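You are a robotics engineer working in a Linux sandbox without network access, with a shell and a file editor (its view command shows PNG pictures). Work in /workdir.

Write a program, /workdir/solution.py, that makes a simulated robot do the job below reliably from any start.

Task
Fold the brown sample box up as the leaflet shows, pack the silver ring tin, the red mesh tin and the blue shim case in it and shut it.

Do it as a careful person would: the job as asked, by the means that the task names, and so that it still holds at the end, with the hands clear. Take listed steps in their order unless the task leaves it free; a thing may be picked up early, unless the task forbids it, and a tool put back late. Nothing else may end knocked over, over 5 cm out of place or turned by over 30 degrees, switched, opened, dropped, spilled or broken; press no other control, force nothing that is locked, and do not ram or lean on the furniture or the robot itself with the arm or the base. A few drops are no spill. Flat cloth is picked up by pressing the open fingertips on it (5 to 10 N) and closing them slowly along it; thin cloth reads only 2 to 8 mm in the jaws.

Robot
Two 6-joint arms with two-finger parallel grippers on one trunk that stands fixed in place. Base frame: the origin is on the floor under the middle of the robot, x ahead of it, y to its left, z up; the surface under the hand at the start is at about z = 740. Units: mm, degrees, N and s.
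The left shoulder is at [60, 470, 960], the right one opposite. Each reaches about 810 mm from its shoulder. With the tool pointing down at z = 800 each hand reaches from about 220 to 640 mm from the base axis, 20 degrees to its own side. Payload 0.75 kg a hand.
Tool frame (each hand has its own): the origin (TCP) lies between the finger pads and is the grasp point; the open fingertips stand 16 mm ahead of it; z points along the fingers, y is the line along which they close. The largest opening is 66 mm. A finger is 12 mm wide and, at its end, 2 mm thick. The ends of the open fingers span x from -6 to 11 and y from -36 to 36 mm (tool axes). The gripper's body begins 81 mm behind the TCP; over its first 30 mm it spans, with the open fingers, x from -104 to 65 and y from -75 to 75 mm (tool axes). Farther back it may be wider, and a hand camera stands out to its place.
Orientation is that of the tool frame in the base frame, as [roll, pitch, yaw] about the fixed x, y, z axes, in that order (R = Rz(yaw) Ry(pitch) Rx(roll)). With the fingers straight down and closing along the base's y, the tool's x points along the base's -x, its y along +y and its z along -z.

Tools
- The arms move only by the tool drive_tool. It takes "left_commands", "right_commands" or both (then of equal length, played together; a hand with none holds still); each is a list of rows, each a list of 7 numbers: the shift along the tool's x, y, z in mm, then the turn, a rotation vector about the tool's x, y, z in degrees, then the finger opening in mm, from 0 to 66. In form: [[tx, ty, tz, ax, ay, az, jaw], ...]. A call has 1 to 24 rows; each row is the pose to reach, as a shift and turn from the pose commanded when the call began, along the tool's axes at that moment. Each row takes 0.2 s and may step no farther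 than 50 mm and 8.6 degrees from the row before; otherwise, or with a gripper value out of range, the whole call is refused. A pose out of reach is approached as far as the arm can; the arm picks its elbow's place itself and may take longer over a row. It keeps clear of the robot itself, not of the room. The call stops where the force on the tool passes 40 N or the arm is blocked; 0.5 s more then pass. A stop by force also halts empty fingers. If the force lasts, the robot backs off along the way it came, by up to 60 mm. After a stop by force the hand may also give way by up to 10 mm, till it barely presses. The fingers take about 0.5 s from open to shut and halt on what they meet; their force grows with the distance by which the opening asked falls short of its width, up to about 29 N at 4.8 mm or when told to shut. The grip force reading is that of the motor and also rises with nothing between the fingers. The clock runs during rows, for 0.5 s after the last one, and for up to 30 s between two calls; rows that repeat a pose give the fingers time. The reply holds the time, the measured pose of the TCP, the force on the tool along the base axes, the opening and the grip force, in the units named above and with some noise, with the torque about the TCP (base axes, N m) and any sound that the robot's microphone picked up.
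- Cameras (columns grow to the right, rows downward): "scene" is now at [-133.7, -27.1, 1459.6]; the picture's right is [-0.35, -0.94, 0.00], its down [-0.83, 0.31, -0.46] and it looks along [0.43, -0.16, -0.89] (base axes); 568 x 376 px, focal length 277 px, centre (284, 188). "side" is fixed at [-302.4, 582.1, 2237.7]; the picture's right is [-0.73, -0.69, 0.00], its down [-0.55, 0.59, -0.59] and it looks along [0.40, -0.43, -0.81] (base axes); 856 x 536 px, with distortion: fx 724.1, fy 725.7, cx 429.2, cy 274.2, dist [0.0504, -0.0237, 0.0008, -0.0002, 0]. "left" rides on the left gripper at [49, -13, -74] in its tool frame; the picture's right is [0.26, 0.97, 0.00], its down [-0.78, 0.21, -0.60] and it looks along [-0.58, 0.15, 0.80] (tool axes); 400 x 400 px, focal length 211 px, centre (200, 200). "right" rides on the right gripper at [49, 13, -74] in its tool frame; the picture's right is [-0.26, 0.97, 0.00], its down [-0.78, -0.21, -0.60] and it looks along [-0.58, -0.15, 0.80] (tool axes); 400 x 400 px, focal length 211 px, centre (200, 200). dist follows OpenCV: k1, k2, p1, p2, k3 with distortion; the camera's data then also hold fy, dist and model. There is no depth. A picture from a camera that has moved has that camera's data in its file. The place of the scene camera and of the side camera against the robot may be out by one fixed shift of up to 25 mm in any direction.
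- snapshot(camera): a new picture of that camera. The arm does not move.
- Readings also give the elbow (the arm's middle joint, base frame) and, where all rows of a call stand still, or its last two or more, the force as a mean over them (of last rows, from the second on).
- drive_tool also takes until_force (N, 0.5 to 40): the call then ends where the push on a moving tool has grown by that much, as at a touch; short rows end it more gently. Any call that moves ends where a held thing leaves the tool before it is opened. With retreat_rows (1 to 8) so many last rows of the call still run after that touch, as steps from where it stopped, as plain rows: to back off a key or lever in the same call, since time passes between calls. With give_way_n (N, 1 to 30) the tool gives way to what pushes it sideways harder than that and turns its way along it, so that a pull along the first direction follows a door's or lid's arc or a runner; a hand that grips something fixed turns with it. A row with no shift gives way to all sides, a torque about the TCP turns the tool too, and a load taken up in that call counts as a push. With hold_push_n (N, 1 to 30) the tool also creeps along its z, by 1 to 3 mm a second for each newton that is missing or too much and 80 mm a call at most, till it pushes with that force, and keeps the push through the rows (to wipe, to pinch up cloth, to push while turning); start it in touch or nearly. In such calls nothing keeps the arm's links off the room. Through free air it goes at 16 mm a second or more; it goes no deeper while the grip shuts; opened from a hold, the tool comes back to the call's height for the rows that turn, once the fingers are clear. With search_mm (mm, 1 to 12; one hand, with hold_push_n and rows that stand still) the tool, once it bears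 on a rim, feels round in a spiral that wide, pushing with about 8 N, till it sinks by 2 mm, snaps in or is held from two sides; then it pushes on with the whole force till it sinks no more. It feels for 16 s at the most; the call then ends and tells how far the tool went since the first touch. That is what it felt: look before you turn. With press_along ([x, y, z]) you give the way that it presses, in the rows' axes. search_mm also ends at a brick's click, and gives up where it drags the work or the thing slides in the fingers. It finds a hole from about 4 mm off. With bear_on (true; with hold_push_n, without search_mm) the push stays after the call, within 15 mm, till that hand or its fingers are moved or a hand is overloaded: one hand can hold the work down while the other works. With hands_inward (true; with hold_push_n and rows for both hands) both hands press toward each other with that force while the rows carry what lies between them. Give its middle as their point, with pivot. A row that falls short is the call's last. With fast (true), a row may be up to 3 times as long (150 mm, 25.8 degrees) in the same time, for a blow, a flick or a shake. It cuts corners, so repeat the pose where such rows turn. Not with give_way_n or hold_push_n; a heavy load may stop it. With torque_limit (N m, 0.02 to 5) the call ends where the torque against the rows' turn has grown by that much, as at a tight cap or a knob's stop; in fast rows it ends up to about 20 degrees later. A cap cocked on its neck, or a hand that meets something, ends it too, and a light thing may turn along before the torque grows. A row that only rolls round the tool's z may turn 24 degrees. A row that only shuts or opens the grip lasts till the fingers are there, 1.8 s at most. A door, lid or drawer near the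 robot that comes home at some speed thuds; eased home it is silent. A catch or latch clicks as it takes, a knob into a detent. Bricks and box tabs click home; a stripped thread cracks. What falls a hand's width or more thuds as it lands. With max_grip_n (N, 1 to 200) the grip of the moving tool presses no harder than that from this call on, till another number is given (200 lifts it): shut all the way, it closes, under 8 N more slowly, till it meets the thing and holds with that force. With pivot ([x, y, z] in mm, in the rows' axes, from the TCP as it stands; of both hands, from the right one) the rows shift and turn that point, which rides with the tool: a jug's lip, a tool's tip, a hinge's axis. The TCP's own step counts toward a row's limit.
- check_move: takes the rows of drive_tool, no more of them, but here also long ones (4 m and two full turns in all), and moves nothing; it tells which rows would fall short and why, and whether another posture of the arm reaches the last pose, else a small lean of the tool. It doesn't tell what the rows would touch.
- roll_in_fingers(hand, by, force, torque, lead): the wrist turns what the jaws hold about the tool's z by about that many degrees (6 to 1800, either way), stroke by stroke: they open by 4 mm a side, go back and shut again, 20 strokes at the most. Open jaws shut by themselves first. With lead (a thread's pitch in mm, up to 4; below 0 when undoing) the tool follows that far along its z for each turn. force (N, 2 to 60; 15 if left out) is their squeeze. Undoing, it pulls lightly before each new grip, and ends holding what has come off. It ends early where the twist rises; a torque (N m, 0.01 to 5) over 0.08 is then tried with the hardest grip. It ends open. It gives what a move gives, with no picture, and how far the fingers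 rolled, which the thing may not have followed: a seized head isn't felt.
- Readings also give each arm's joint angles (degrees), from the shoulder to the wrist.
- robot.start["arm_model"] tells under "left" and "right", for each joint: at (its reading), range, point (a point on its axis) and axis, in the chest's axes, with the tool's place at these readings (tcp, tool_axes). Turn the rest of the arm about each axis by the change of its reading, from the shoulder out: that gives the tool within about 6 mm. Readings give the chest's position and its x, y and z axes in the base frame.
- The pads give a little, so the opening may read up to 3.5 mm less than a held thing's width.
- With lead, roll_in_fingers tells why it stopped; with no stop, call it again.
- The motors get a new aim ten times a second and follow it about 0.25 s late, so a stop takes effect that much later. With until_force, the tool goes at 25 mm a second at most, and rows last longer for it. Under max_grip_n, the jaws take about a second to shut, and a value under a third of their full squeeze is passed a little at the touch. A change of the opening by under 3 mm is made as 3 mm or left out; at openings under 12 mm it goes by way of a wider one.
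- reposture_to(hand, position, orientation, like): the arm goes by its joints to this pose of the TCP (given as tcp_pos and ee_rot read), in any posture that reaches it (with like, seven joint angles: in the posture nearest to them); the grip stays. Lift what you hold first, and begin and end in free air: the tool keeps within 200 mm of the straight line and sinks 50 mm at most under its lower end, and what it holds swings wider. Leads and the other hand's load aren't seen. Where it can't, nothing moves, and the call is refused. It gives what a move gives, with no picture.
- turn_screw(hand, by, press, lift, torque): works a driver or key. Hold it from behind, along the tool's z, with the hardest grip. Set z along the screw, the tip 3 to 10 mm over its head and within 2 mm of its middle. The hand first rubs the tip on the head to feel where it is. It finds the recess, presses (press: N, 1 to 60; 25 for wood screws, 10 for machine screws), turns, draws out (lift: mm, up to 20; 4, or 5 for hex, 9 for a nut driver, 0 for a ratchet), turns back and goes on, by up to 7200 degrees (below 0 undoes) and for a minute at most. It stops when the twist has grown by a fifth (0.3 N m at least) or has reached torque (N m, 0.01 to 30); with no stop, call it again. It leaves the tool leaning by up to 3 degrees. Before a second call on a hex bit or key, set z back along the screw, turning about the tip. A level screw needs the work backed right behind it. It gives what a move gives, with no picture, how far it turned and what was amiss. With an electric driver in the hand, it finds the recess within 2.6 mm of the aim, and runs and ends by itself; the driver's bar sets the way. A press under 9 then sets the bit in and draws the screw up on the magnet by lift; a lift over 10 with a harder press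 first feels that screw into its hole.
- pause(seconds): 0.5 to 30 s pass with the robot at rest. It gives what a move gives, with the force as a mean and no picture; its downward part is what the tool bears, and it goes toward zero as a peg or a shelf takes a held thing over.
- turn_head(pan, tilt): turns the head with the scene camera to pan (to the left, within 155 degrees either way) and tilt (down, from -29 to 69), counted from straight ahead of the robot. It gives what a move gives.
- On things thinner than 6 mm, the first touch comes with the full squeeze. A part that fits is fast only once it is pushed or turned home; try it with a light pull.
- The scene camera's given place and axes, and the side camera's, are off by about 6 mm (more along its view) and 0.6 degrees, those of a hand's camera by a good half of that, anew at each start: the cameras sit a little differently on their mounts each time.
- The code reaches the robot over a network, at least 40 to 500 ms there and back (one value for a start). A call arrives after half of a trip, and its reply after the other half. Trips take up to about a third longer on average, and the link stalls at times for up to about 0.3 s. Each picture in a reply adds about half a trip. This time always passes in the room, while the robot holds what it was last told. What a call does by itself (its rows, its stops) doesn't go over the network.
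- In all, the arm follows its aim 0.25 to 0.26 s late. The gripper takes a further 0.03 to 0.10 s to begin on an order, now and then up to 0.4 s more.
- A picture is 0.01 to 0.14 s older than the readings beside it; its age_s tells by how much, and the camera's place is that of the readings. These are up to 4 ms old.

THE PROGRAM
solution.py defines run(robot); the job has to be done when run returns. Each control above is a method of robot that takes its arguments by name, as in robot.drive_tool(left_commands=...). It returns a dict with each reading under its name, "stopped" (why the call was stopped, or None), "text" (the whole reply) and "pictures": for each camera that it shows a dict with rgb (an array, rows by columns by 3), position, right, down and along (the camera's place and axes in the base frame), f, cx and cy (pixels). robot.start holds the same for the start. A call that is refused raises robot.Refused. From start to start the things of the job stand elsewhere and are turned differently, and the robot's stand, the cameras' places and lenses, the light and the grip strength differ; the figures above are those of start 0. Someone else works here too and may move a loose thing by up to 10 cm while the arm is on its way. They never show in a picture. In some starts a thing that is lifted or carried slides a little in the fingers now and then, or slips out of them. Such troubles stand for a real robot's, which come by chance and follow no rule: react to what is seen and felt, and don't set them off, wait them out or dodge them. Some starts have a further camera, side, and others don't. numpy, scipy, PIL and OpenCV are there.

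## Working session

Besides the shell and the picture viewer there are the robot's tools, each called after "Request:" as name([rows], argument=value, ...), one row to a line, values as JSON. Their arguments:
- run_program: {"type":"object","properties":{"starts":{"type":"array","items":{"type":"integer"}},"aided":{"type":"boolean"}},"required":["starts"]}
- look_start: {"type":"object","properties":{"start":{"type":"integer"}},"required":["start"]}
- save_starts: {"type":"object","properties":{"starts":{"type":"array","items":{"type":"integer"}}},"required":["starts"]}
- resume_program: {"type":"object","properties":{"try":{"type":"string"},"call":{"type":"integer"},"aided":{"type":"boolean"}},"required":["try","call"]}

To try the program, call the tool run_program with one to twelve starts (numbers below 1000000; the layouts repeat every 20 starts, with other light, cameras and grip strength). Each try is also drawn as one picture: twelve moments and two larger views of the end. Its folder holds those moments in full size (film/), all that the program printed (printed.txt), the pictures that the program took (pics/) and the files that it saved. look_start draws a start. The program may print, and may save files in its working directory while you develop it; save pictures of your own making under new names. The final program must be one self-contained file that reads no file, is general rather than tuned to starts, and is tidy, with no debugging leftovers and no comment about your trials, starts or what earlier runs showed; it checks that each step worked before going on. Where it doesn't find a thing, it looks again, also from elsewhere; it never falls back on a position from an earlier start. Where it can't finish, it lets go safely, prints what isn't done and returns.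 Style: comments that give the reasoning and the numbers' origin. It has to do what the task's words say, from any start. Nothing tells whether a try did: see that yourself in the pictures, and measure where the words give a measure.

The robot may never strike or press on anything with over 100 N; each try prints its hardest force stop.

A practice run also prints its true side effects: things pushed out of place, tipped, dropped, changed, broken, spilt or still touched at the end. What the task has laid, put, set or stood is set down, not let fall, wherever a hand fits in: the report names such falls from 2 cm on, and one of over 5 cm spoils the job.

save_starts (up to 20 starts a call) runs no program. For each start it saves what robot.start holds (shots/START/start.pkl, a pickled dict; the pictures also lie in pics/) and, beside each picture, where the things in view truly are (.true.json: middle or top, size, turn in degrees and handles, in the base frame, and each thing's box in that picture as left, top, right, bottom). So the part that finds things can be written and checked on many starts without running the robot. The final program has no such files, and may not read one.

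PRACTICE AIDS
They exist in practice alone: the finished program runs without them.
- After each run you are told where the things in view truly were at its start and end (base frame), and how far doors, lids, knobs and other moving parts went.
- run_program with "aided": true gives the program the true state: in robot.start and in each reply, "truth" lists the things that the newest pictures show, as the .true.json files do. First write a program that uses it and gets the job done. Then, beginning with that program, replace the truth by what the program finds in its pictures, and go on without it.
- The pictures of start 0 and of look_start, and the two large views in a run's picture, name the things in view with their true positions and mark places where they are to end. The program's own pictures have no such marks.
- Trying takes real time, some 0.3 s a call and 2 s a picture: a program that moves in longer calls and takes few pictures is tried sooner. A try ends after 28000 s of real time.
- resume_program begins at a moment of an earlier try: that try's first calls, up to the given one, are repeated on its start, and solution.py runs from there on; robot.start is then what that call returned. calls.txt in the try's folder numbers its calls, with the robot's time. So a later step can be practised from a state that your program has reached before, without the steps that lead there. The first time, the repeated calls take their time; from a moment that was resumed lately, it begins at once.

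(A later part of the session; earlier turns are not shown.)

```bash
cd /workdir; grep -h -o '{"name": "sample box leaflet[^}]*}' shots/*/pics/*.true.json | sort | uniq | head -30; cat > solution.py <<'E'
import numpy as np, os
from scipy.spatial.transform import Rotation as Rot
def rpy(a): return Rot.from_euler('xyz',a,degrees=True).as_matrix()
class Arm:
    def __init__(s,robot,name):
        s.r=robot;s.n=name
        s.p=np.array(robot.start[name+'_tcp_pos'],float);s.R=rpy(robot.start[name+'_ee_rot']);s.j=66
    def go(s,p,R,j=None,**kw):
        j=s.j if j is None else j
        p=np.array(p,float)
        d=s.R.T@(p-s.p);rv=Rot.from_matrix(s.R.T@R).as_rotvec(degrees=True)
        n=int(max(np.linalg.norm(d)/30,np.linalg.norm(rv)/8,1))+1
        rows=[list(d*k/n)+list(rv*k/n)+[j] for k in range(1,n+1)]
        r=s.r.drive_tool(**{s.n+'_commands':rows},**kw)
        s.p=p;s.R=R;s.j=j
        print(r['text'],list(r['pictures']))
        return r
def cam_R(along,hand='right'):
    a=np.array(along,float);a/=np.linalg.norm(a)
    return a
def run(robot):
    print(os.getcwd(),os.listdir('.'),[m for m in dir(robot) if not m.startswith('_')])
    R=Arm(robot,'right');L=Arm(robot,'left')
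    print([t for t in robot.start['truth'] if 'leaflet' in str(t)] if isinstance(robot.start['truth'],list) else robot.start['truth'])
    D=rpy([180,0,180])
    L.go([300,150,1000],D)
    Rr=Rot.from_euler('z',-15,degrees=True).as_matrix()@Rot.from_euler('y',-45,degrees=True).as_matrix()@D
    R.go([440,-440,960],Rr)
    robot.snapshot(camera='scene');robot.snapshot(camera='side')
    R.go([480,-400,930],Rr)
    R.go([480,-500,930],Rr)
    R.go([480,-500,870],Rr)
    R.go([480,-400,870],Rr)
E
```

```text
{"name": "sample box leaflet", "centre": [510.0, -526.0, 873.0], "size": [420.0, 193.0, 265.0], "yaw": -88.0, "tilt": 0, "foot_top_z": [740.0, 1005.0], "box": [0, 38, 270, 373]}
{"name": "sample box leaflet", "centre": [510.0, -526.0, 873.0], "size": [420.0, 193.0, 265.0], "yaw": -88.0, "tilt": 0, "foot_top_z": [740.0, 1005.0], "box": [347, 55, 502, 158]}
{"name": "sample box leaflet", "centre": [510.0, -526.0, 873.0], "size": [420.0, 193.0, 265.0], "yaw": -88.0, "tilt": 0, "foot_top_z": [740.0, 1005.0], "box": [414, -1, 634, 235]}
{"name": "sample box leaflet", "centre": [510.0, -526.0, 873.0], "size": [420.0, 193.0, 265.0], "yaw": -88.0, "tilt": 0, "foot_top_z": [740.0, 1005.0]}
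{"name": "sample box leaflet", "centre": [538.0, -501.0, 873.0], "size": [420.0, 193.0, 265.0], "yaw": -107.0, "tilt": 0, "foot_top_z": [740.0, 1005.0], "box": [0, 152, 14, 161]}
{"name": "sample box leaflet", "centre": [538.0, -501.0, 873.0], "size": [420.0, 193.0, 265.0], "yaw": -107.0, "tilt": 0, "foot_top_z": [740.0, 1005.0], "box": [26, 12, 239, 314]}
{"name": "sample box leaflet", "centre": [538.0, -501.0, 873.0], "size": [420.0, 193.0, 265.0], "yaw": -107.0, "tilt": 0, "foot_top_z": [740.0, 1005.0], "box": [341, 25, 509, 140]}
{"name": "sample box leaflet", "centre": [538.0, -501.0, 873.0], "size": [420.0, 193.0, 265.0], "yaw": -107.0, "tilt": 0, "foot_top_z": [740.0, 1005.0], "box": [8, 176, 266, 365]}
{"name": "sample box leaflet", "centre": [547.0, -507.0, 873.0], "size": [420.0, 193.0, 265.0], "yaw": -81.0, "tilt": 0, "foot_top_z": [740.0, 1005.0], "box": [307, 92, 418, 195]}
{"name": "sample box leaflet", "centre": [547.0, -507.0, 873.0], "size": [420.0, 193.0, 265.0], "yaw": -81.0, "tilt": 0, "foot_top_z": [740.0, 1005.0], "box": [37, 108, 299, 338]}
{"name": "sample box leaflet", "centre": [547.0, -507.0, 873.0], "size": [420.0, 193.0, 265.0], "yaw": -81.0, "tilt": 0, "foot_top_z": [740.0, 1005.0], "box": [483, 138, 872, 553]}
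{"name": "sample box leaflet", "centre": [547.0, -507.0, 873.0], "size": [420.0, 193.0, 265.0], "yaw": -81.0, "tilt": 0, "foot_top_z": [740.0, 1005.0]}
{"name": "sample box leaflet", "centre": [548.0, -525.0, 873.0], "size": [420.0, 193.0, 265.0], "yaw": -87.0, "tilt": 0, "foot_top_z": [740.0, 1005.0], "box": [0, 105, 295, 392]}
{"name": "sample box leaflet", "centre": [548.0, -525.0, 873.0], "size": [420.0, 193.0, 265.0], "yaw": -87.0, "tilt": 0, "foot_top_z": [740.0, 1005.0], "box": [313, 5, 441, 115]}
{"name": "sample box leaflet", "centre": [548.0, -525.0, 873.0], "size": [420.0, 193.0, 265.0], "yaw": -87.0, "tilt": 0, "foot_top_z": [740.0, 1005.0], "box": [495, 159, 763, 478]}
{"name": "sample box leaflet", "centre": [548.0, -525.0, 873.0], "size": [420.0, 193.0, 265.0], "yaw": -87.0, "tilt": 0, "foot_top_z": [740.0, 1005.0]}
{"name": "sample box leaflet", "centre": [550.0, -504.0, 873.0], "size": [420.0, 193.0, 265.0], "yaw": -82.0, "tilt": 0, "foot_top_z": [740.0, 1005.0], "box": [348, 119, 489, 218]}
{"name": "sample box leaflet", "centre": [550.0, -504.0, 873.0], "size": [420.0, 193.0, 265.0], "yaw": -82.0, "tilt": 0, "foot_top_z": [740.0, 1005.0], "box": [42, 104, 330, 332]}
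{"name": "sample box leaflet", "centre": [550.0, -504.0, 873.0], "size": [420.0, 193.0, 265.0], "yaw": -82.0, "tilt": 0, "foot_top_z": [740.0, 1005.0], "box": [475, 171, 750, 495]}
{"name": "sample box leaflet", "centre": [550.0, -504.0, 873.0], "size": [420.0, 193.0, 265.0], "yaw": -82.0, "tilt": 0, "foot_top_z": [740.0, 1005.0]}
{"name": "sample box leaflet", "centre": [555.0, -554.0, 873.0], "size": [420.0, 193.0, 265.0], "yaw": -80.0, "tilt": 0, "foot_top_z": [740.0, 1005.0], "box": [0, 86, 230, 331]}
{"name": "sample box leaflet", "centre": [555.0, -554.0, 873.0], "size": [420.0, 193.0, 265.0], "yaw": -80.0, "tilt": 0, "foot_top_z": [740.0, 1005.0], "box": [194, 30, 357, 284]}
{"name": "sample box leaflet", "centre": [555.0, -554.0, 873.0], "size": [420.0, 193.0, 265.0], "yaw": -80.0, "tilt": 0, "foot_top_z": [740.0, 1005.0], "box": [261, 92, 357, 196]}
{"name": "sample box leaflet", "centre": [555.0, -554.0, 873.0], "size": [420.0, 193.0, 265.0], "yaw": -80.0, "tilt": 0, "foot_top_z": [740.0, 1005.0]}
{"name": "sample box leaflet", "centre": [576.0, -540.0, 873.0], "size": [420.0, 193.0, 265.0], "yaw": -83.0, "tilt": 0, "foot_top_z": [740.0, 1005.0], "box": [248, 0, 367, 114]}
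{"name": "sample box leaflet", "centre": [576.0, -540.0, 873.0], "size": [420.0, 193.0, 265.0], "yaw": -83.0, "tilt": 0, "foot_top_z": [740.0, 1005.0], "box": [44, 146, 338, 394]}
{"name": "sample box leaflet", "centre": [576.0, -540.0, 873.0], "size": [420.0, 193.0, 265.0], "yaw": -83.0, "tilt": 0, "foot_top_z": [740.0, 1005.0], "box": [449, 158, 837, 546]}
{"name": "sample box leaflet", "centre": [576.0, -540.0, 873.0], "size": [420.0, 193.0, 265.0], "yaw": -83.0, "tilt": 0, "foot_top_z": [740.0, 1005.0]}
{"name": "sample box leaflet", "centre": [598.0, -496.0, 873.0], "size": [420.0, 193.0, 265.0], "yaw": -79.0, "tilt": 0, "foot_top_z": [740.0, 1005.0], "box": [0, 139, 36, 216]}
{"name": "sample box leaflet", "centre": [598.0, -496.0, 873.0], "size": [420.0, 193.0, 265.0], "yaw": -79.0, "tilt": 0, "foot_top_z": [740.0, 1005.0], "box": [243, 12, 352, 136]}
```

Request:
look_start(start=0)

```text
time_s: 0.0
left_tcp_pos: [349.8, 38.3, 965.5]
left_ee_rot: [178.8, -0.9, 179.7]
left_wrist_force: [-0.4, 0.3, -0.5]
left_ft_torque: [0.01, -0.05, -0.03]
left_opening: 65.9
left_grip_force: 0.0
left_joint angles: [56.1, 36.2, 0.0, 54.2, 0.1, 91.2, 55.8]
left_elbow: [186.0, 283.1, 1167.0]
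right_tcp_pos: [377.8, -292.7, 1033.7]
right_ee_rot: [-179.4, -1.0, -179.9]
right_wrist_force: [-0.4, 0.4, 0.8]
right_ft_torque: [0.05, -0.01, 0.01]
right_opening: 65.9
right_grip_force: 0.0
right_joint angles: [29.2, 1.8, 0.0, 92.9, 0.0, 86.5, 29.0]
right_elbow: [120.0, -436.0, 1258.1]
chest position: [-0.1, 0.0, 960.0]
chest axes: [[1.0, 0.0, 0.0], [0.0, 1.0, 0.0], [0.0, 0.0, 1.0]]
head pan, tilt: [-20.3, 62.4]
pictures: runs/002_start0/pics/000_scene.png, runs/002_start0/pics/000_right.png, runs/002_start0/pics/000_left.png, runs/002_start0/pics/000_side.png
```

```bash
cd /workdir; grep -l '"sample box leaflet", "centre": \[510' shots/*/pics/*.true.json | head -1; python3 - <<'E'
s=open('solution.py').read()
i=s.index("    R.go([440")
s=s[:i]+'''    Rr=Rot.from_euler('z',10,degrees=True).as_matrix()@Rot.from_euler('y',-25,degrees=True).as_matrix()@D
    R.go([340,-400,1000],Rr)
    R.go([370,-450,960],Rr)
    R.go([370,-550,960],Rr)
    R.go([370,-650,960],Rr)
    robot.snapshot(camera='scene');robot.snapshot(camera='side')
    R.go([400,-650,940],Rr)
    R.go([400,-550,940],Rr)
    R.go([400,-450,940],Rr)
    R.go([400,-380,940],Rr)
    R.go([370,-380,860],Rr)
    R.go([370,-460,860],Rr)
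    R.go([370,-550,860],Rr)
    R.go([370,-650,860],Rr)
    R.go([340,-400,1000],Rr)
'''
open('solution.py','w').write(s)
E
```

```text
shots/14/pics/000_left.true.json
```

Request:
run_program(starts=[14], aided=true)

```text
start 14: the program ran to its end; ended at 25 s after 16 calls; force stops 0; side effects: none; picture: runs/003_start14/film.png
truly, at the start (base frame, mm): brown sample box middle [385.0, -159.0, 741.0], turned -95.0 degrees; silver ring tin middle [326.0, 136.0, 749.0], turned -80.0 degrees; brown sample box inside top [387.0, -159.0, 743.0], turned -95.0 degrees; red mesh tin middle [303.0, -395.0, 749.0], turned -93.0 degrees; blue shim case middle [403.0, 78.0, 749.0], turned -102.0 degrees; brown sample box left front ear middle [303.0, -38.0, 741.0], turned to -0.0 degrees (shut 90.0, open 0.0); brown sample box left side middle [395.0, -46.0, 741.0], turned to 0.0 degrees (shut 90.0, open 0.0); brown sample box right back ear middle [465.0, -279.0, 741.0], turned to 0.0 degrees (shut 90.0, open 0.0); sample box leaflet middle [510.0, -526.0, 873.0], turned -88.0 degrees; brown sample box right side middle [375.0, -271.0, 741.0], turned to 0.0 degrees (shut 90.0, open 0.0); brown sample box right lid wing middle [554.0, -277.0, 741.0], turned to 0.0 degrees (shut 90.0, open 0.0); brown sample box left back ear middle [485.0, -54.0, 741.0], turned to 0.0 degrees (shut 90.0, open 0.0); brown sample box front wall middle [295.0, -151.0, 741.0], turned to -0.0 degrees (shut 90.0, open 0.0); brown sample box wall top middle [270.0, -148.0, 741.0], turned to -0.0 degrees (shut 90.0, open 0.0); brown sample box back wall middle [475.0, -167.0, 741.0], turned to -0.0 degrees (shut 90.0, open 0.0); brown sample box inner wall middle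 [246.0, -146.0, 741.0], turned to 0.0 degrees (shut 90.0, open 0.0)
truly, at the end (base frame, mm): brown sample box middle [385.0, -159.0, 741.0], turned -95.0 degrees; silver ring tin middle [326.0, 136.0, 749.0], turned -80.0 degrees; brown sample box inside top [387.0, -159.0, 743.0], turned -95.0 degrees; red mesh tin middle [303.0, -395.0, 749.0], turned -93.0 degrees; blue shim case middle [403.0, 78.0, 749.0], turned -102.0 degrees; sample box leaflet middle [510.0, -526.0, 873.0], turned -88.0 degrees; brown sample box right side middle [375.0, -271.0, 741.0], turned to 0.0 degrees (shut 90.0, open 0.0); brown sample box right front ear middle [282.0, -263.0, 741.0], turned to -0.0 degrees (shut 90.0, open 0.0); brown sample box right back ear middle [465.0, -279.0, 741.0], turned to 0.0 degrees (shut 90.0, open 0.0); brown sample box left front ear middle [303.0, -38.0, 741.0], turned to -0.0 degrees (shut 90.0, open 0.0); brown sample box left side middle [395.0, -46.0, 741.0], turned to 0.0 degrees (shut 90.0, open 0.0); brown sample box right lid wing middle [554.0, -277.0, 741.0], turned to 0.0 degrees (shut 90.0, open 0.0); brown sample box front wall middle [295.0, -151.0, 741.0], turned to -0.0 degrees (shut 90.0, open 0.0); brown sample box wall top middle [270.0, -148.0, 741.0], turned to -0.0 degrees (shut 90.0, open 0.0); brown sample box inner wall middle [246.0, -146.0, 741.0], turned to 0.0 degrees (shut 90.0, open 0.0); brown sample box back wall middle [475.0, -167.0, 741.0], turned to -0.0 degrees (shut 90.0, open 0.0)
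truly, parts that move: brown sample box left front ear turns from 90 (shut) to 0 (open) degrees: -0 at the start, -0 to -0 on the way, -0 at the end; brown sample box left side turns from 90 (shut) to 0 (open) degrees: 0 at the start, 0 to 0 on the way, 0 at the end; brown sample box right back ear turns from 90 (shut) to 0 (open) degrees: 0 at the start, 0 to 0 on the way, 0 at the end; brown sample box right side turns from 90 (shut) to 0 (open) degrees: 0 at the start, 0 to 0 on the way, 0 at the end; brown sample box right lid wing turns from 90 (shut) to 0 (open) degrees: 0 at the start, 0 to 0 on the way, 0 at the end; brown sample box left back ear turns from 90 (shut) to 0 (open) degrees: 0 at the start, 0 to 0 on the way, 0 at the end; brown sample box front wall turns from 90 (shut) to 0 (open) degrees: -0 at the start, -0 to -0 on the way, -0 at the end; brown sample box wall top turns from 90 (shut) to 0 (open) degrees: -0 at the start, -0 to -0 on the way, -0 at the end
a turn about the tool's z of: [200.0, -150.0]
chest position: [-0.1, 0.0, 960.0]
chest axes: [[1.0, 0.0, 0.0], [0.0, 1.0, 0.0], [0.0, 0.0, 1.0]]
head pan, tilt: [-4.9, 58.6] []
time_s: 20.3
left_tcp_pos: [298.6, 149.9, 997.4]
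left_ee_rot: [-180.0, 0.0, 179.8]
left_wrist_force: [1.9, -4.7, 0.3]
left_ft_torque: [0.02, 0.09, 0.01]
left_opening: 66.0
left_grip_force: 0.2
left_joint angles: [53.3, 8.6, 0.0, 91.1, 0.0, 80.3, 53.1]
left_elbow: [122.1, 387.1, 1248.1]
right_tcp_pos: [368.1, -544.4, 860.3]
right_ee_rot: [179.2, 25.6, -170.2]
right_wrist_force: [-4.7, 2.9, 1.3]
right_ft_torque: [-0.02, -0.02, -0.02]
right_opening: 66.0
right_grip_force: 0.1
right_joint angles: [-22.4, -3.6, 0.0, 141.5, 35.4, 24.7, -62.6]
right_elbow: [98.1, -486.1, 1263.1]
right joints allow a turn about the tool's z of: [230.0, -110.0]
chest position: [-0.1, 0.0, 960.0]
chest axes: [[1.0, 0.0, 0.0], [0.0, 1.0, 0.0], [0.0, 0.0, 1.0]]
head pan, tilt: [-4.9, 58.6] []
time_s: 22.0
left_tcp_pos: [298.6, 150.0, 997.5]
left_ee_rot: [-180.0, 0.0, 179.8]
left_wrist_force: [3.2, -4.8, 0.2]
left_ft_torque: [0.03, 0.07, 0.03]
left_opening: 66.0
left_grip_force: 0.0
left_joint angles: [53.3, 8.6, 0.0, 91.2, 0.0, 80.3, 53.1]
left_elbow: [122.1, 387.1, 1248.1]
right_tcp_pos: [369.5, -643.1, 858.9]
right_ee_rot: [178.7, 25.8, -170.6]
right_wrist_force: [-4.7, 4.3, 1.7]
right_ft_torque: [0.06, -0.07, -0.15]
right_opening: 66.0
right_grip_force: 0.0
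right_joint angles: [-40.4, 5.1, 0.0, 130.6, 38.1, 34.1, -80.2]
right_elbow: [125.0, -525.9, 1254.0]
right joints allow a turn about the tool's z of: [250.0, -90.0]
chest position: [-0.1, 0.0, 960.0]
chest axes: [[1.0, 0.0, 0.0], [0.0, 1.0, 0.0], [0.0, 0.0, 1.0]]
head pan, tilt: [-4.9, 58.6] []
time_s: 24.8
left_tcp_pos: [298.7, 150.2, 997.5]
left_ee_rot: [-180.0, 0.1, 179.8]
left_wrist_force: [3.0, -3.3, -0.6]
left_ft_torque: [0.07, 0.03, 0.04]
left_opening: 66.0
left_grip_force: 0.0
left_joint angles: [53.3, 8.5, 0.0, 91.2, 0.0, 80.3, 53.1]
left_elbow: [122.1, 387.1, 1248.1]
right_tcp_pos: [337.3, -402.5, 994.6]
right_ee_rot: [179.7, 24.8, -170.1]
right_wrist_force: [1.4, -1.2, -3.7]
right_ft_torque: [-0.01, -0.05, 0.06]
right_opening: 66.0
right_grip_force: 0.2
right_joint angles: [15.0, -28.0, 0.0, 132.8, -2.3, 50.5, 6.0]
right_elbow: [-25.1, -493.0, 1252.8]
right joints allow a turn about the tool's z of: [160.0, -180.0]
chest position: [-0.1, 0.0, 960.0]
chest axes: [[1.0, 0.0, 0.0], [0.0, 1.0, 0.0], [0.0, 0.0, 1.0]]
head pan, tilt: [-4.9, 58.6] []
```

```bash
cd /workdir; ls -R runs/003_start14; cat runs/003_start14/calls.txt | cut -c1-300; head -c 2500 runs/003_start14/printed.txt
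```

```text
runs/003_start14:
calls.txt
film
film.png
pics
printed.txt
solution.py

runs/003_start14/film:
00_0s.png
01_0s.png
02_5s.png
03_5s.png
04_9s.png
05_9s.png
06_14s.png
07_14s.png
08_20s.png
09_20s.png
10_25s.png
11_25s.png

runs/003_start14/pics:
000_left.json
000_left.png
000_right.json
000_right.png
000_scene.json
000_scene.png
000_side.json
000_side.png
007_scene.json
007_scene.png
008_side.json
008_side.png
1 1.8 s drive_tool
2 3.6 s drive_tool
3 5.1 s drive_tool
4 6.8 s drive_tool
5 8.5 s drive_tool
6 8.8 s snapshot
7 9.4 s snapshot
8 10.9 s drive_tool
9 12.5 s drive_tool
10 14.2 s drive_tool
11 15.6 s drive_tool
12 17.1 s drive_tool
13 18.6 s drive_tool
14 20.3 s drive_tool
15 22.0 s drive_tool
16 24.8 s drive_tool
/workdir/runs/003_start14 ['.link', 'solution.py', 'printed.txt', 'pics'] ['Refused', 'start']
[{'name': 'sample box leaflet', 'centre': [510.0, -526.0, 873.0], 'size': [420.0, 193.0, 265.0], 'yaw': -88.0, 'tilt': 0, 'foot_top_z': [740.0, 1005.0]}]
time_s: 1.8
left_tcp_pos: [299.5, 147.9, 997.7]
left_ee_rot: [179.7, -0.2, 179.8]
left_wrist_force: [3.7, -7.2, 1.2]
left_ft_torque: [0.05, 0.02, 0.09]
left_opening: 66.0
left_grip_force: 0.0
left_joint angles: [53.4, 9.2, 0.0, 90.3, 0.0, 81.0, 53.1]
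left_elbow: [123.9, 384.0, 1246.9]
right_tcp_pos: [461.2, -333.4, 997.6]
right_ee_rot: [-179.5, -1.3, -179.9]
right_wrist_force: [-4.7, -1.2, -1.3]
right_ft_torque: [-0.02, -0.05, 0.01]
right_opening: 66.0
right_grip_force: 0.0
right_joint angles: [18.8, 14.2, 0.0, 83.2, 0.0, 84.0, 18.7]
right_elbow: [183.9, -428.2, 1236.1]
left joints allow a turn about the tool's z of: [220.0, -120.0]
chest position: [-0.1, 0.0, 960.0]
chest axes: [[1.0, 0.0, 0.0], [0.0, 1.0, 0.0], [0.0, 0.0, 1.0]]
head pan, tilt: [-4.9, 58.6] []
time_s: 3.6
left_tcp_pos: [298.7, 148.8, 997.0]
left_ee_rot: [179.6, -0.3, 179.8]
left_wrist_force: [4.1, -7.5, 0.9]
left_ft_torque: [0.08, -0.04, 0.11]
left_opening: 66.0
left_grip_force: 0.0
left_joint angles: [53.4, 9.1, 0.0, 90.5, 0.0, 80.9, 53.1]
left_elbow: [122.9, 384.9, 1246.9]
right_tcp_pos: [342.1, -398.0, 1001.5]
right_ee_rot: [179.8, 25.3, -170.0]
right_wrist_force: [4.1, 2.3, 2.2]
right_ft_torque: [-0.04, 0.05, -0.06]
right_opening: 66.0
right_grip_force: 0.1
right_joint angles: [15.8, -27.4, 0.0, 131.2, -2.9, 51.1, 7.1]
right_elbow: [-21.8, -493.1, 1254.0]
right joints allow a turn about the tool's z of: [160.0, -180.0]
chest position: [-0.1, 0.0, 960.0]
chest axes: [[1.0, 0.0, 0.0], [0.0, 1.0, 0.0], [0.0, 0.0, 1.0]]
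head pan, tilt: [-4.9, 58.6] []
time_s: 5.1
left_tcp_pos: [298.7, 148.9, 997.0]
left_ee_rot: [179.7, -0.3, 179.8]
left_wrist_force: [4.2, -6.3, 0.2]
left_ft_torque: [0.1, 0.02, 0.03]
left_opening: 66.0
left_grip_force: 0.1
left_joint angles: [53.3, 9.0, 0.0, 90.6, 0.0, 80.9, 53.1]
left_elbow: [122.9, 384.9, 1246.9]
right_tcp_pos: [370.4, -448.0, 964.1]
right_ee_rot: [179.7, 25.9, -170.0]
right_wrist_force: [0.8, 0.9, 3.5]
right_ft_torque: [-0.03, 0.07, -0.04]
right_opening: 66.0
right_grip_force: 0.0
right_joint angles: [1.5, -20.9, 0.0, 134.0, 6.1, 41.5, -12.4]
right_elbow: [8.9, -471.1, 1261.9]
right joints allow a turn about the tool's z of: [180.0, -160.0]
chest position: [-0.1, 0.0, 960.0]
chest axes: [[1.0, 0.0, 0.0], [0.0
```

View /workdir/runs/003_start14/film.png

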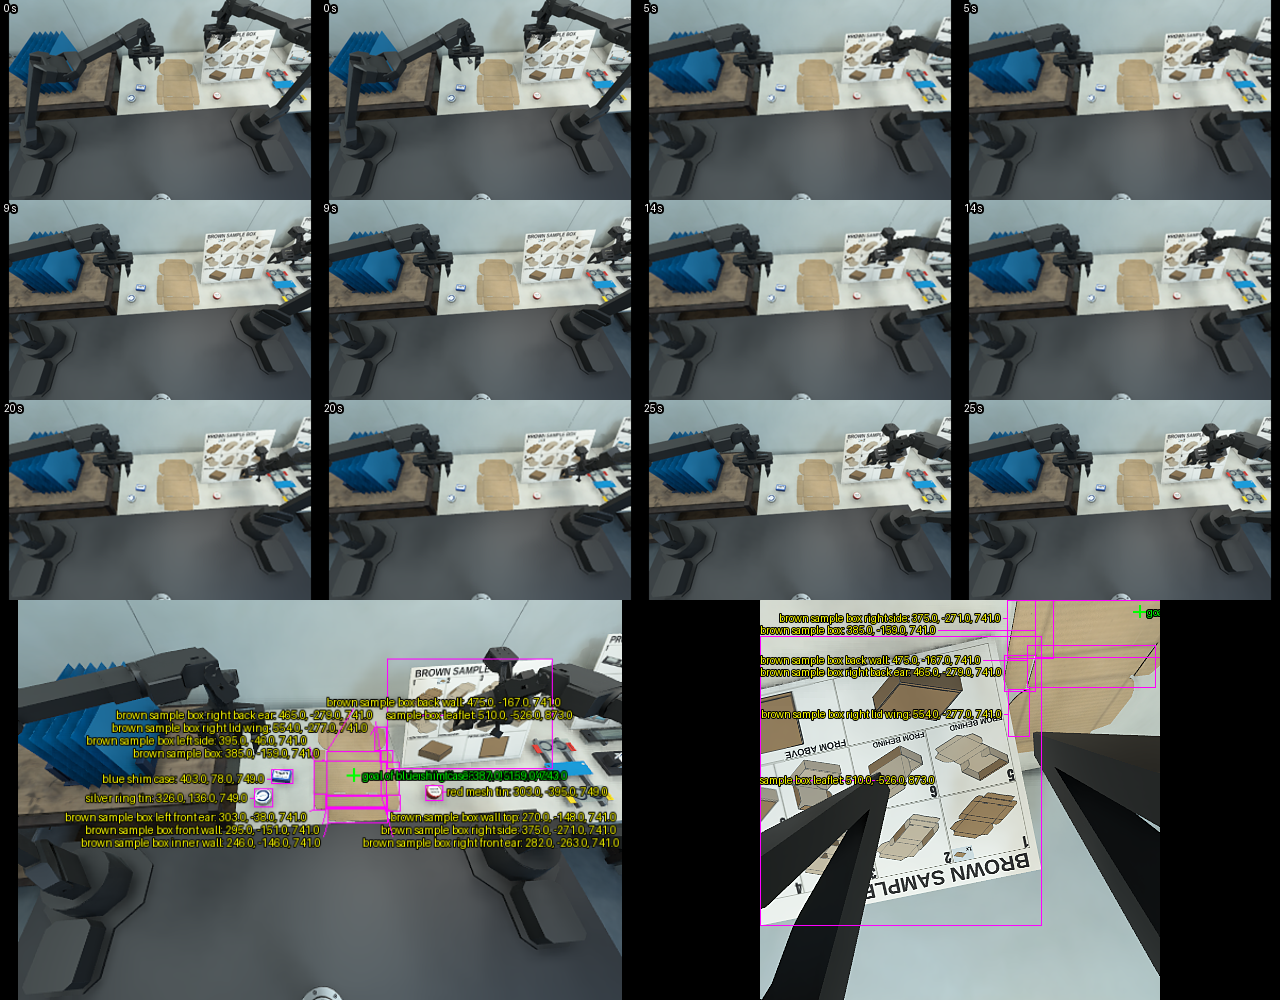

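```bash
cd /workdir; python3 - <<'E'
s=open('solution.py').read()
s=s.replace("        print(r['text'],list(r['pictures']))\n","        if snap: s.r.snapshot(camera=s.n)\n").replace("j=None,**kw","j=None,snap=True,**kw")
i=s.index("    Rr=Rot.from_euler('z',10")
s=s[:i]+'''    Rr=Rot.from_euler('z',0,degrees=True).as_matrix()@Rot.from_euler('y',-55,degrees=True).as_matrix()@D
    R.go([400,-400,1030],Rr)
    for z,x in [(1010,440),(930,420),(860,385)]:
        for y in ([-380,-470,-570,-670] if z!=930 else [-670,-570,-470,-380]):
            R.go([x,y,z],Rr)
    R.go([370,-500,1000],Rr,snap=False)
    R.go([370,-400,1000],D,snap=False)
    L.go([350,-140,950],D)
    L.go([400,-140,850],D)
    L.go([300,-140,850],D)
    L.go([480,-140,850],D,j=0)
    robot.snapshot(camera='scene');robot.snapshot(camera='side')
    L.go([400,-140,900],rpy([180,0,90]),j=66)
    robot.snapshot(camera='scene');robot.snapshot(camera='side')
'''
open('solution.py','w').write(s)
E
```

```text
(no output)
```

Request:
run_program(starts=[14], aided=true)

```text
start 14: the program ran to its end; ended at 51 s after 44 calls; force stops 0; side effects: none; picture: runs/004_start14/film.png
truly, at the start (base frame, mm): brown sample box middle [385.0, -159.0, 741.0], turned -95.0 degrees; silver ring tin middle [326.0, 136.0, 749.0], turned -80.0 degrees; brown sample box inside top [387.0, -159.0, 743.0], turned -95.0 degrees; red mesh tin middle [303.0, -395.0, 749.0], turned -93.0 degrees; blue shim case middle [403.0, 78.0, 749.0], turned -102.0 degrees; brown sample box left front ear middle [303.0, -38.0, 741.0], turned to -0.0 degrees (shut 90.0, open 0.0); brown sample box left side middle [395.0, -46.0, 741.0], turned to 0.0 degrees (shut 90.0, open 0.0); brown sample box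 right back ear middle [465.0, -279.0, 741.0], turned to 0.0 degrees (shut 90.0, open 0.0); sample box leaflet middle [510.0, -526.0, 873.0], turned -88.0 degrees; brown sample box right side middle [375.0, -271.0, 741.0], turned to 0.0 degrees (shut 90.0, open 0.0); brown sample box right lid wing middle [554.0, -277.0, 741.0], turned to 0.0 degrees (shut 90.0, open 0.0); brown sample box left back ear middle [485.0, -54.0, 741.0], turned to 0.0 degrees (shut 90.0, open 0.0); brown sample box front wall middle [295.0, -151.0, 741.0], turned to -0.0 degrees (shut 90.0, open 0.0); brown sample box wall top middle [270.0, -148.0, 741.0], turned to -0.0 degrees (shut 90.0, open 0.0); brown sample box back wall middle [475.0, -167.0, 741.0], turned to -0.0 degrees (shut 90.0, open 0.0); brown sample box inner wall middle [246.0, -146.0, 741.0], turned to 0.0 degrees (shut 90.0, open 0.0)
truly, at the end (base frame, mm): brown sample box middle [385.0, -159.0, 741.0], turned -95.0 degrees; silver ring tin middle [326.0, 136.0, 749.0], turned -80.0 degrees; brown sample box inside top [387.0, -159.0, 743.0], turned -95.0 degrees; red mesh tin middle [303.0, -395.0, 749.0], turned -93.0 degrees; blue shim case middle [403.0, 78.0, 749.0], turned -102.0 degrees; brown sample box left front ear middle [303.0, -38.0, 741.0], turned to -0.0 degrees (shut 90.0, open 0.0); brown sample box left side middle [395.0, -46.0, 741.0], turned to 0.0 degrees (shut 90.0, open 0.0); brown sample box front wall middle [295.0, -151.0, 741.0], turned to -0.0 degrees (shut 90.0, open 0.0); brown sample box wall top middle [270.0, -148.0, 741.0], turned to -0.0 degrees (shut 90.0, open 0.0); brown sample box inner wall middle [246.0, -146.0, 741.0], turned to 0.0 degrees (shut 90.0, open 0.0); sample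 box leaflet middle [510.0, -526.0, 873.0], turned -88.0 degrees; brown sample box left back ear middle [485.0, -54.0, 741.0], turned to 0.0 degrees (shut 90.0, open 0.0); brown sample box back wall middle [475.0, -167.0, 741.0], turned to -0.0 degrees (shut 90.0, open 0.0); brown sample box right front ear middle [282.0, -263.0, 741.0], turned to -0.0 degrees (shut 90.0, open 0.0); brown sample box right side middle [375.0, -271.0, 741.0], turned to 0.0 degrees (shut 90.0, open 0.0); brown sample box left lid wing middle [573.0, -72.0, 741.0], turned to 0.0 degrees (shut 90.0, open 0.0)
truly, parts that move: brown sample box left front ear turns from 90 (shut) to 0 (open) degrees: -0 at the start, -0 to -0 on the way, -0 at the end; brown sample box left side turns from 90 (shut) to 0 (open) degrees: 0 at the start, 0 to 0 on the way, 0 at the end; brown sample box right back ear turns from 90 (shut) to 0 (open) degrees: 0 at the start, 0 to 0 on the way, 0 at the end; brown sample box right side turns from 90 (shut) to 0 (open) degrees: 0 at the start, 0 to 0 on the way, 0 at the end; brown sample box right lid wing turns from 90 (shut) to 0 (open) degrees: 0 at the start, 0 to 0 on the way, 0 at the end; brown sample box left back ear turns from 90 (shut) to 0 (open) degrees: 0 at the start, 0 to 0 on the way, 0 at the end; brown sample box front wall turns from 90 (shut) to 0 (open) degrees: -0 at the start, -0 to -0 on the way, -0 at the end; brown sample box wall top turns from 90 (shut) to 0 (open) degrees: -0 at the start, -0 to -0 on the way, -0 at the end
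/workdir/runs/004_start14 ['.link', 'solution.py', 'printed.txt', 'pics'] ['Refused', 'start']
[{'name': 'sample box leaflet', 'centre': [510.0, -526.0, 873.0], 'size': [420.0, 193.0, 265.0], 'yaw': -88.0, 'tilt': 0, 'foot_top_z': [740.0, 1005.0]}]
```

```bash
cd /workdir; cat > mont.py <<'E'
import sys,glob
from PIL import Image,ImageDraw
def mont(files,out,cols=4,scale=1,rot=False):
    ims=[Image.open(f).convert('RGB') for f in files]
    if rot: ims=[i.rotate(180) if i.size==(400,400) else i for i in ims]
    ims=[i.resize((int(i.width*scale),int(i.height*scale)),Image.LANCZOS) for i in ims]
    w=max(i.width for i in ims);h=max(i.height for i in ims)
    W=Image.new('RGB',(w*cols,h*((len(ims)+cols-1)//cols)))
    for k,(i,f) in enumerate(zip(ims,files)):
        ImageDraw.Draw(i).text((2,2),f.split('/')[-1][:-4],fill=(255,0,0))
        W.paste(i,(w*(k%cols),h*(k//cols)))
    W.save(out)
if __name__=='__main__':
    out,cols,scale=sys.argv[1],int(sys.argv[2]),float(sys.argv[3])
    fs=sys.argv[4:];rot=False
    if fs[0]=='rot': rot=True;fs=fs[1:]
    mont(fs,out,cols,scale,rot)
E
python3 mont.py pics/m1.png 4 1.2 rot $(ls runs/004_start14/pics/*right.png | tail -12)
```

```text
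(no output)
```

View /workdir/pics/m1.png

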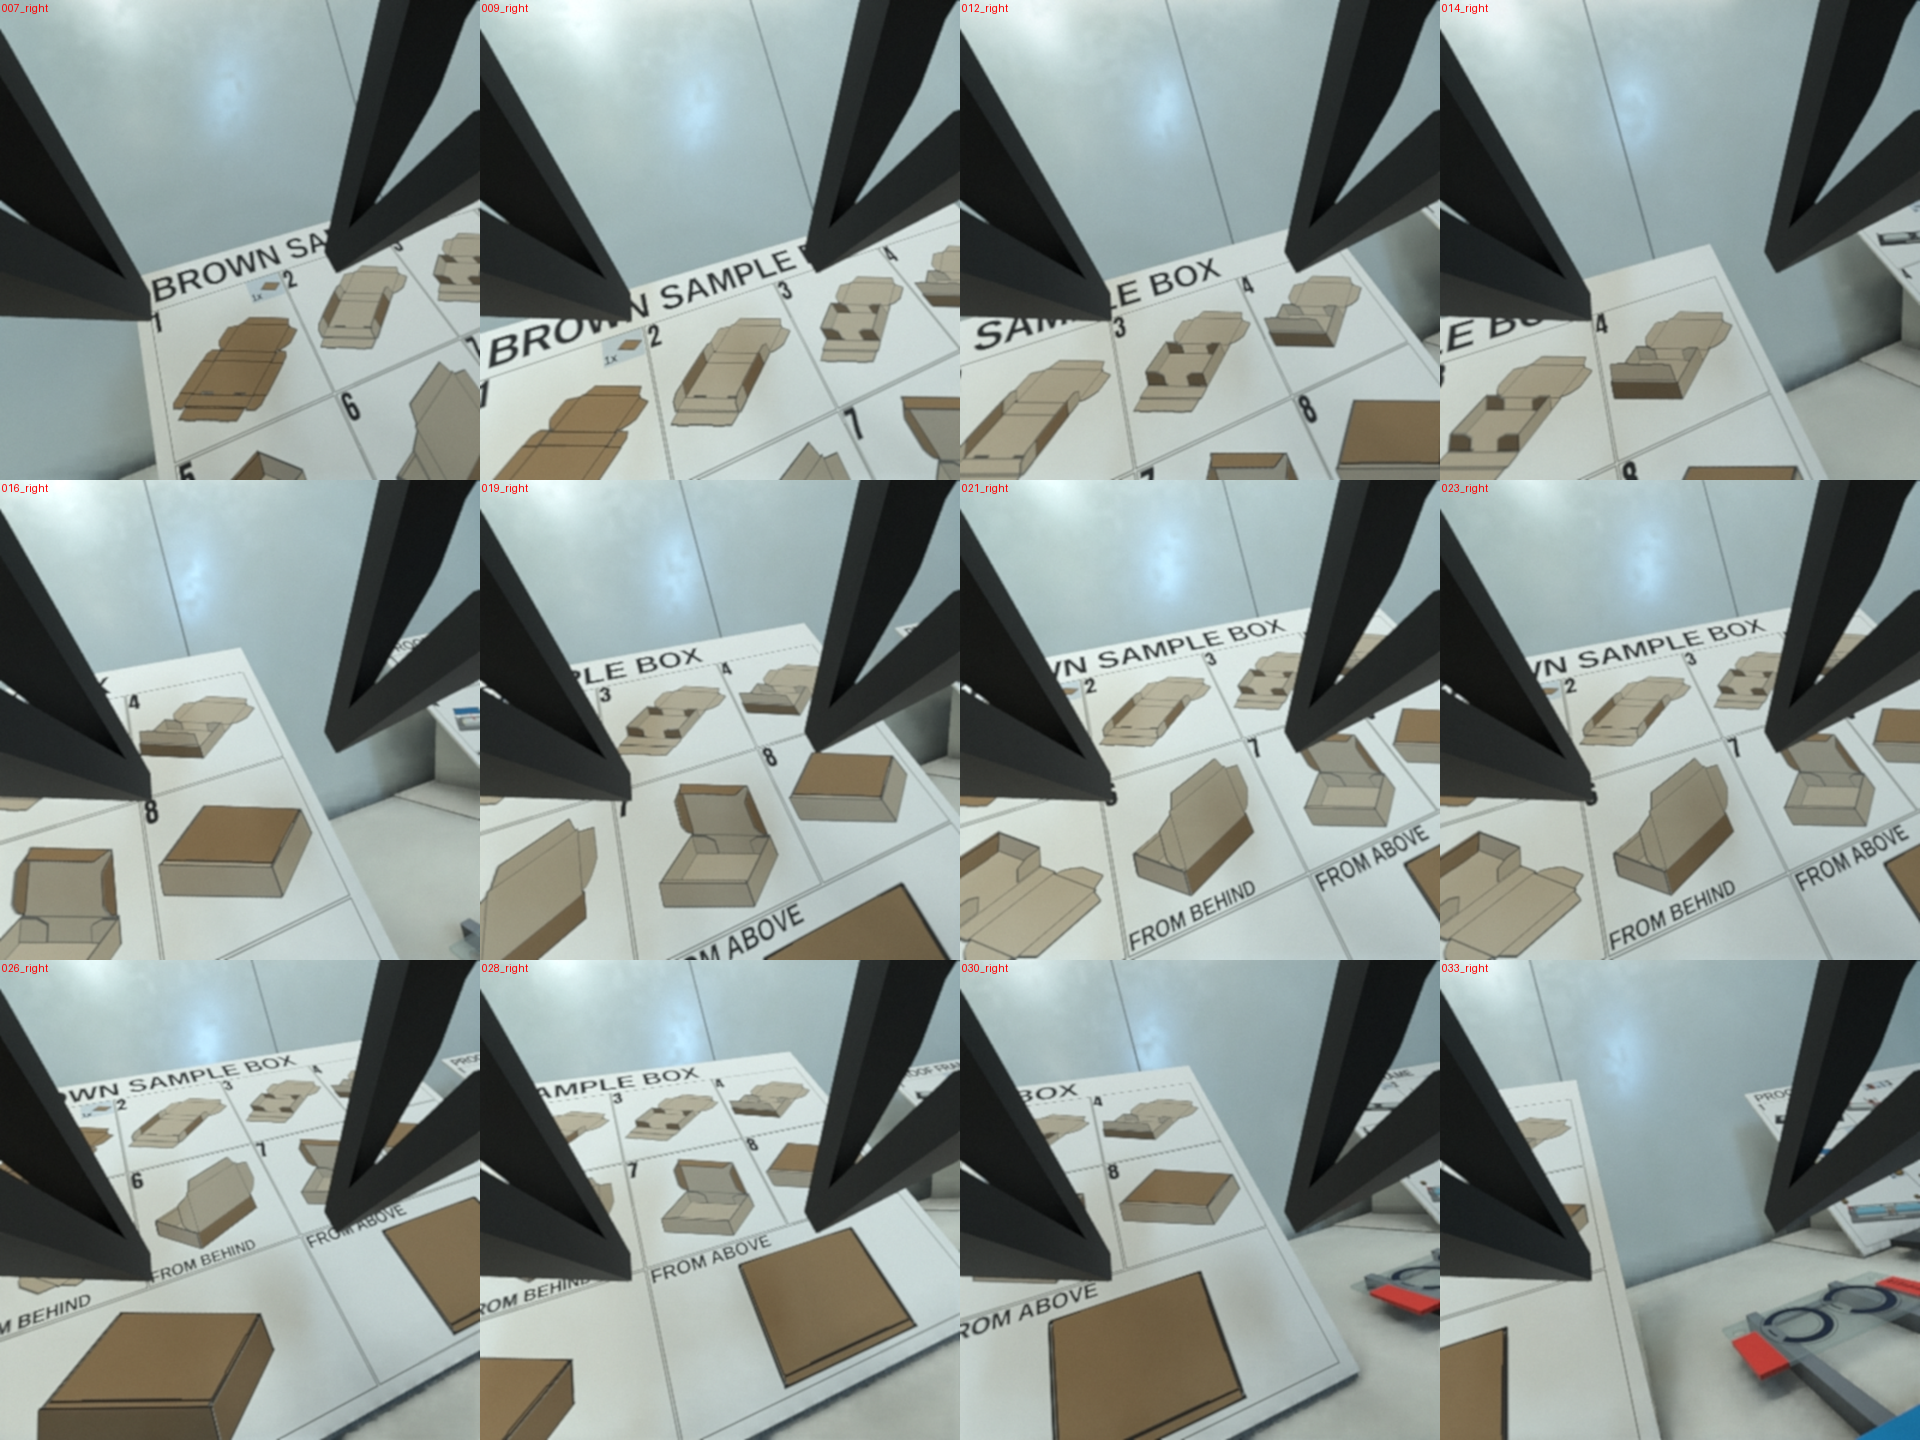

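```bash
cd /workdir; ls runs/004_start14/pics/*.png | tail -10; python3 mont.py pics/m1.png 3 1.4 rot $(ls runs/004_start14/pics/*left.png | tail -5)
python3 - <<'E'
from PIL import Image
import glob
fs=sorted(glob.glob('/workdir/runs/004_start14/pics/*scene.png'))
W=Image.new('RGB',(1600,800))
for i,f in enumerate(fs[-2:]):
    W.paste(Image.open(f).crop((200,40,360,200)).resize((800,800),Image.LANCZOS),(800*i,0))
W.save('/workdir/pics/m2.png')
E
```

```text
runs/004_start14/pics/033_right.png
runs/004_start14/pics/038_left.png
runs/004_start14/pics/040_left.png
runs/004_start14/pics/043_left.png
runs/004_start14/pics/045_left.png
runs/004_start14/pics/046_scene.png
runs/004_start14/pics/047_side.png
runs/004_start14/pics/049_left.png
runs/004_start14/pics/050_scene.png
runs/004_start14/pics/051_side.png
```

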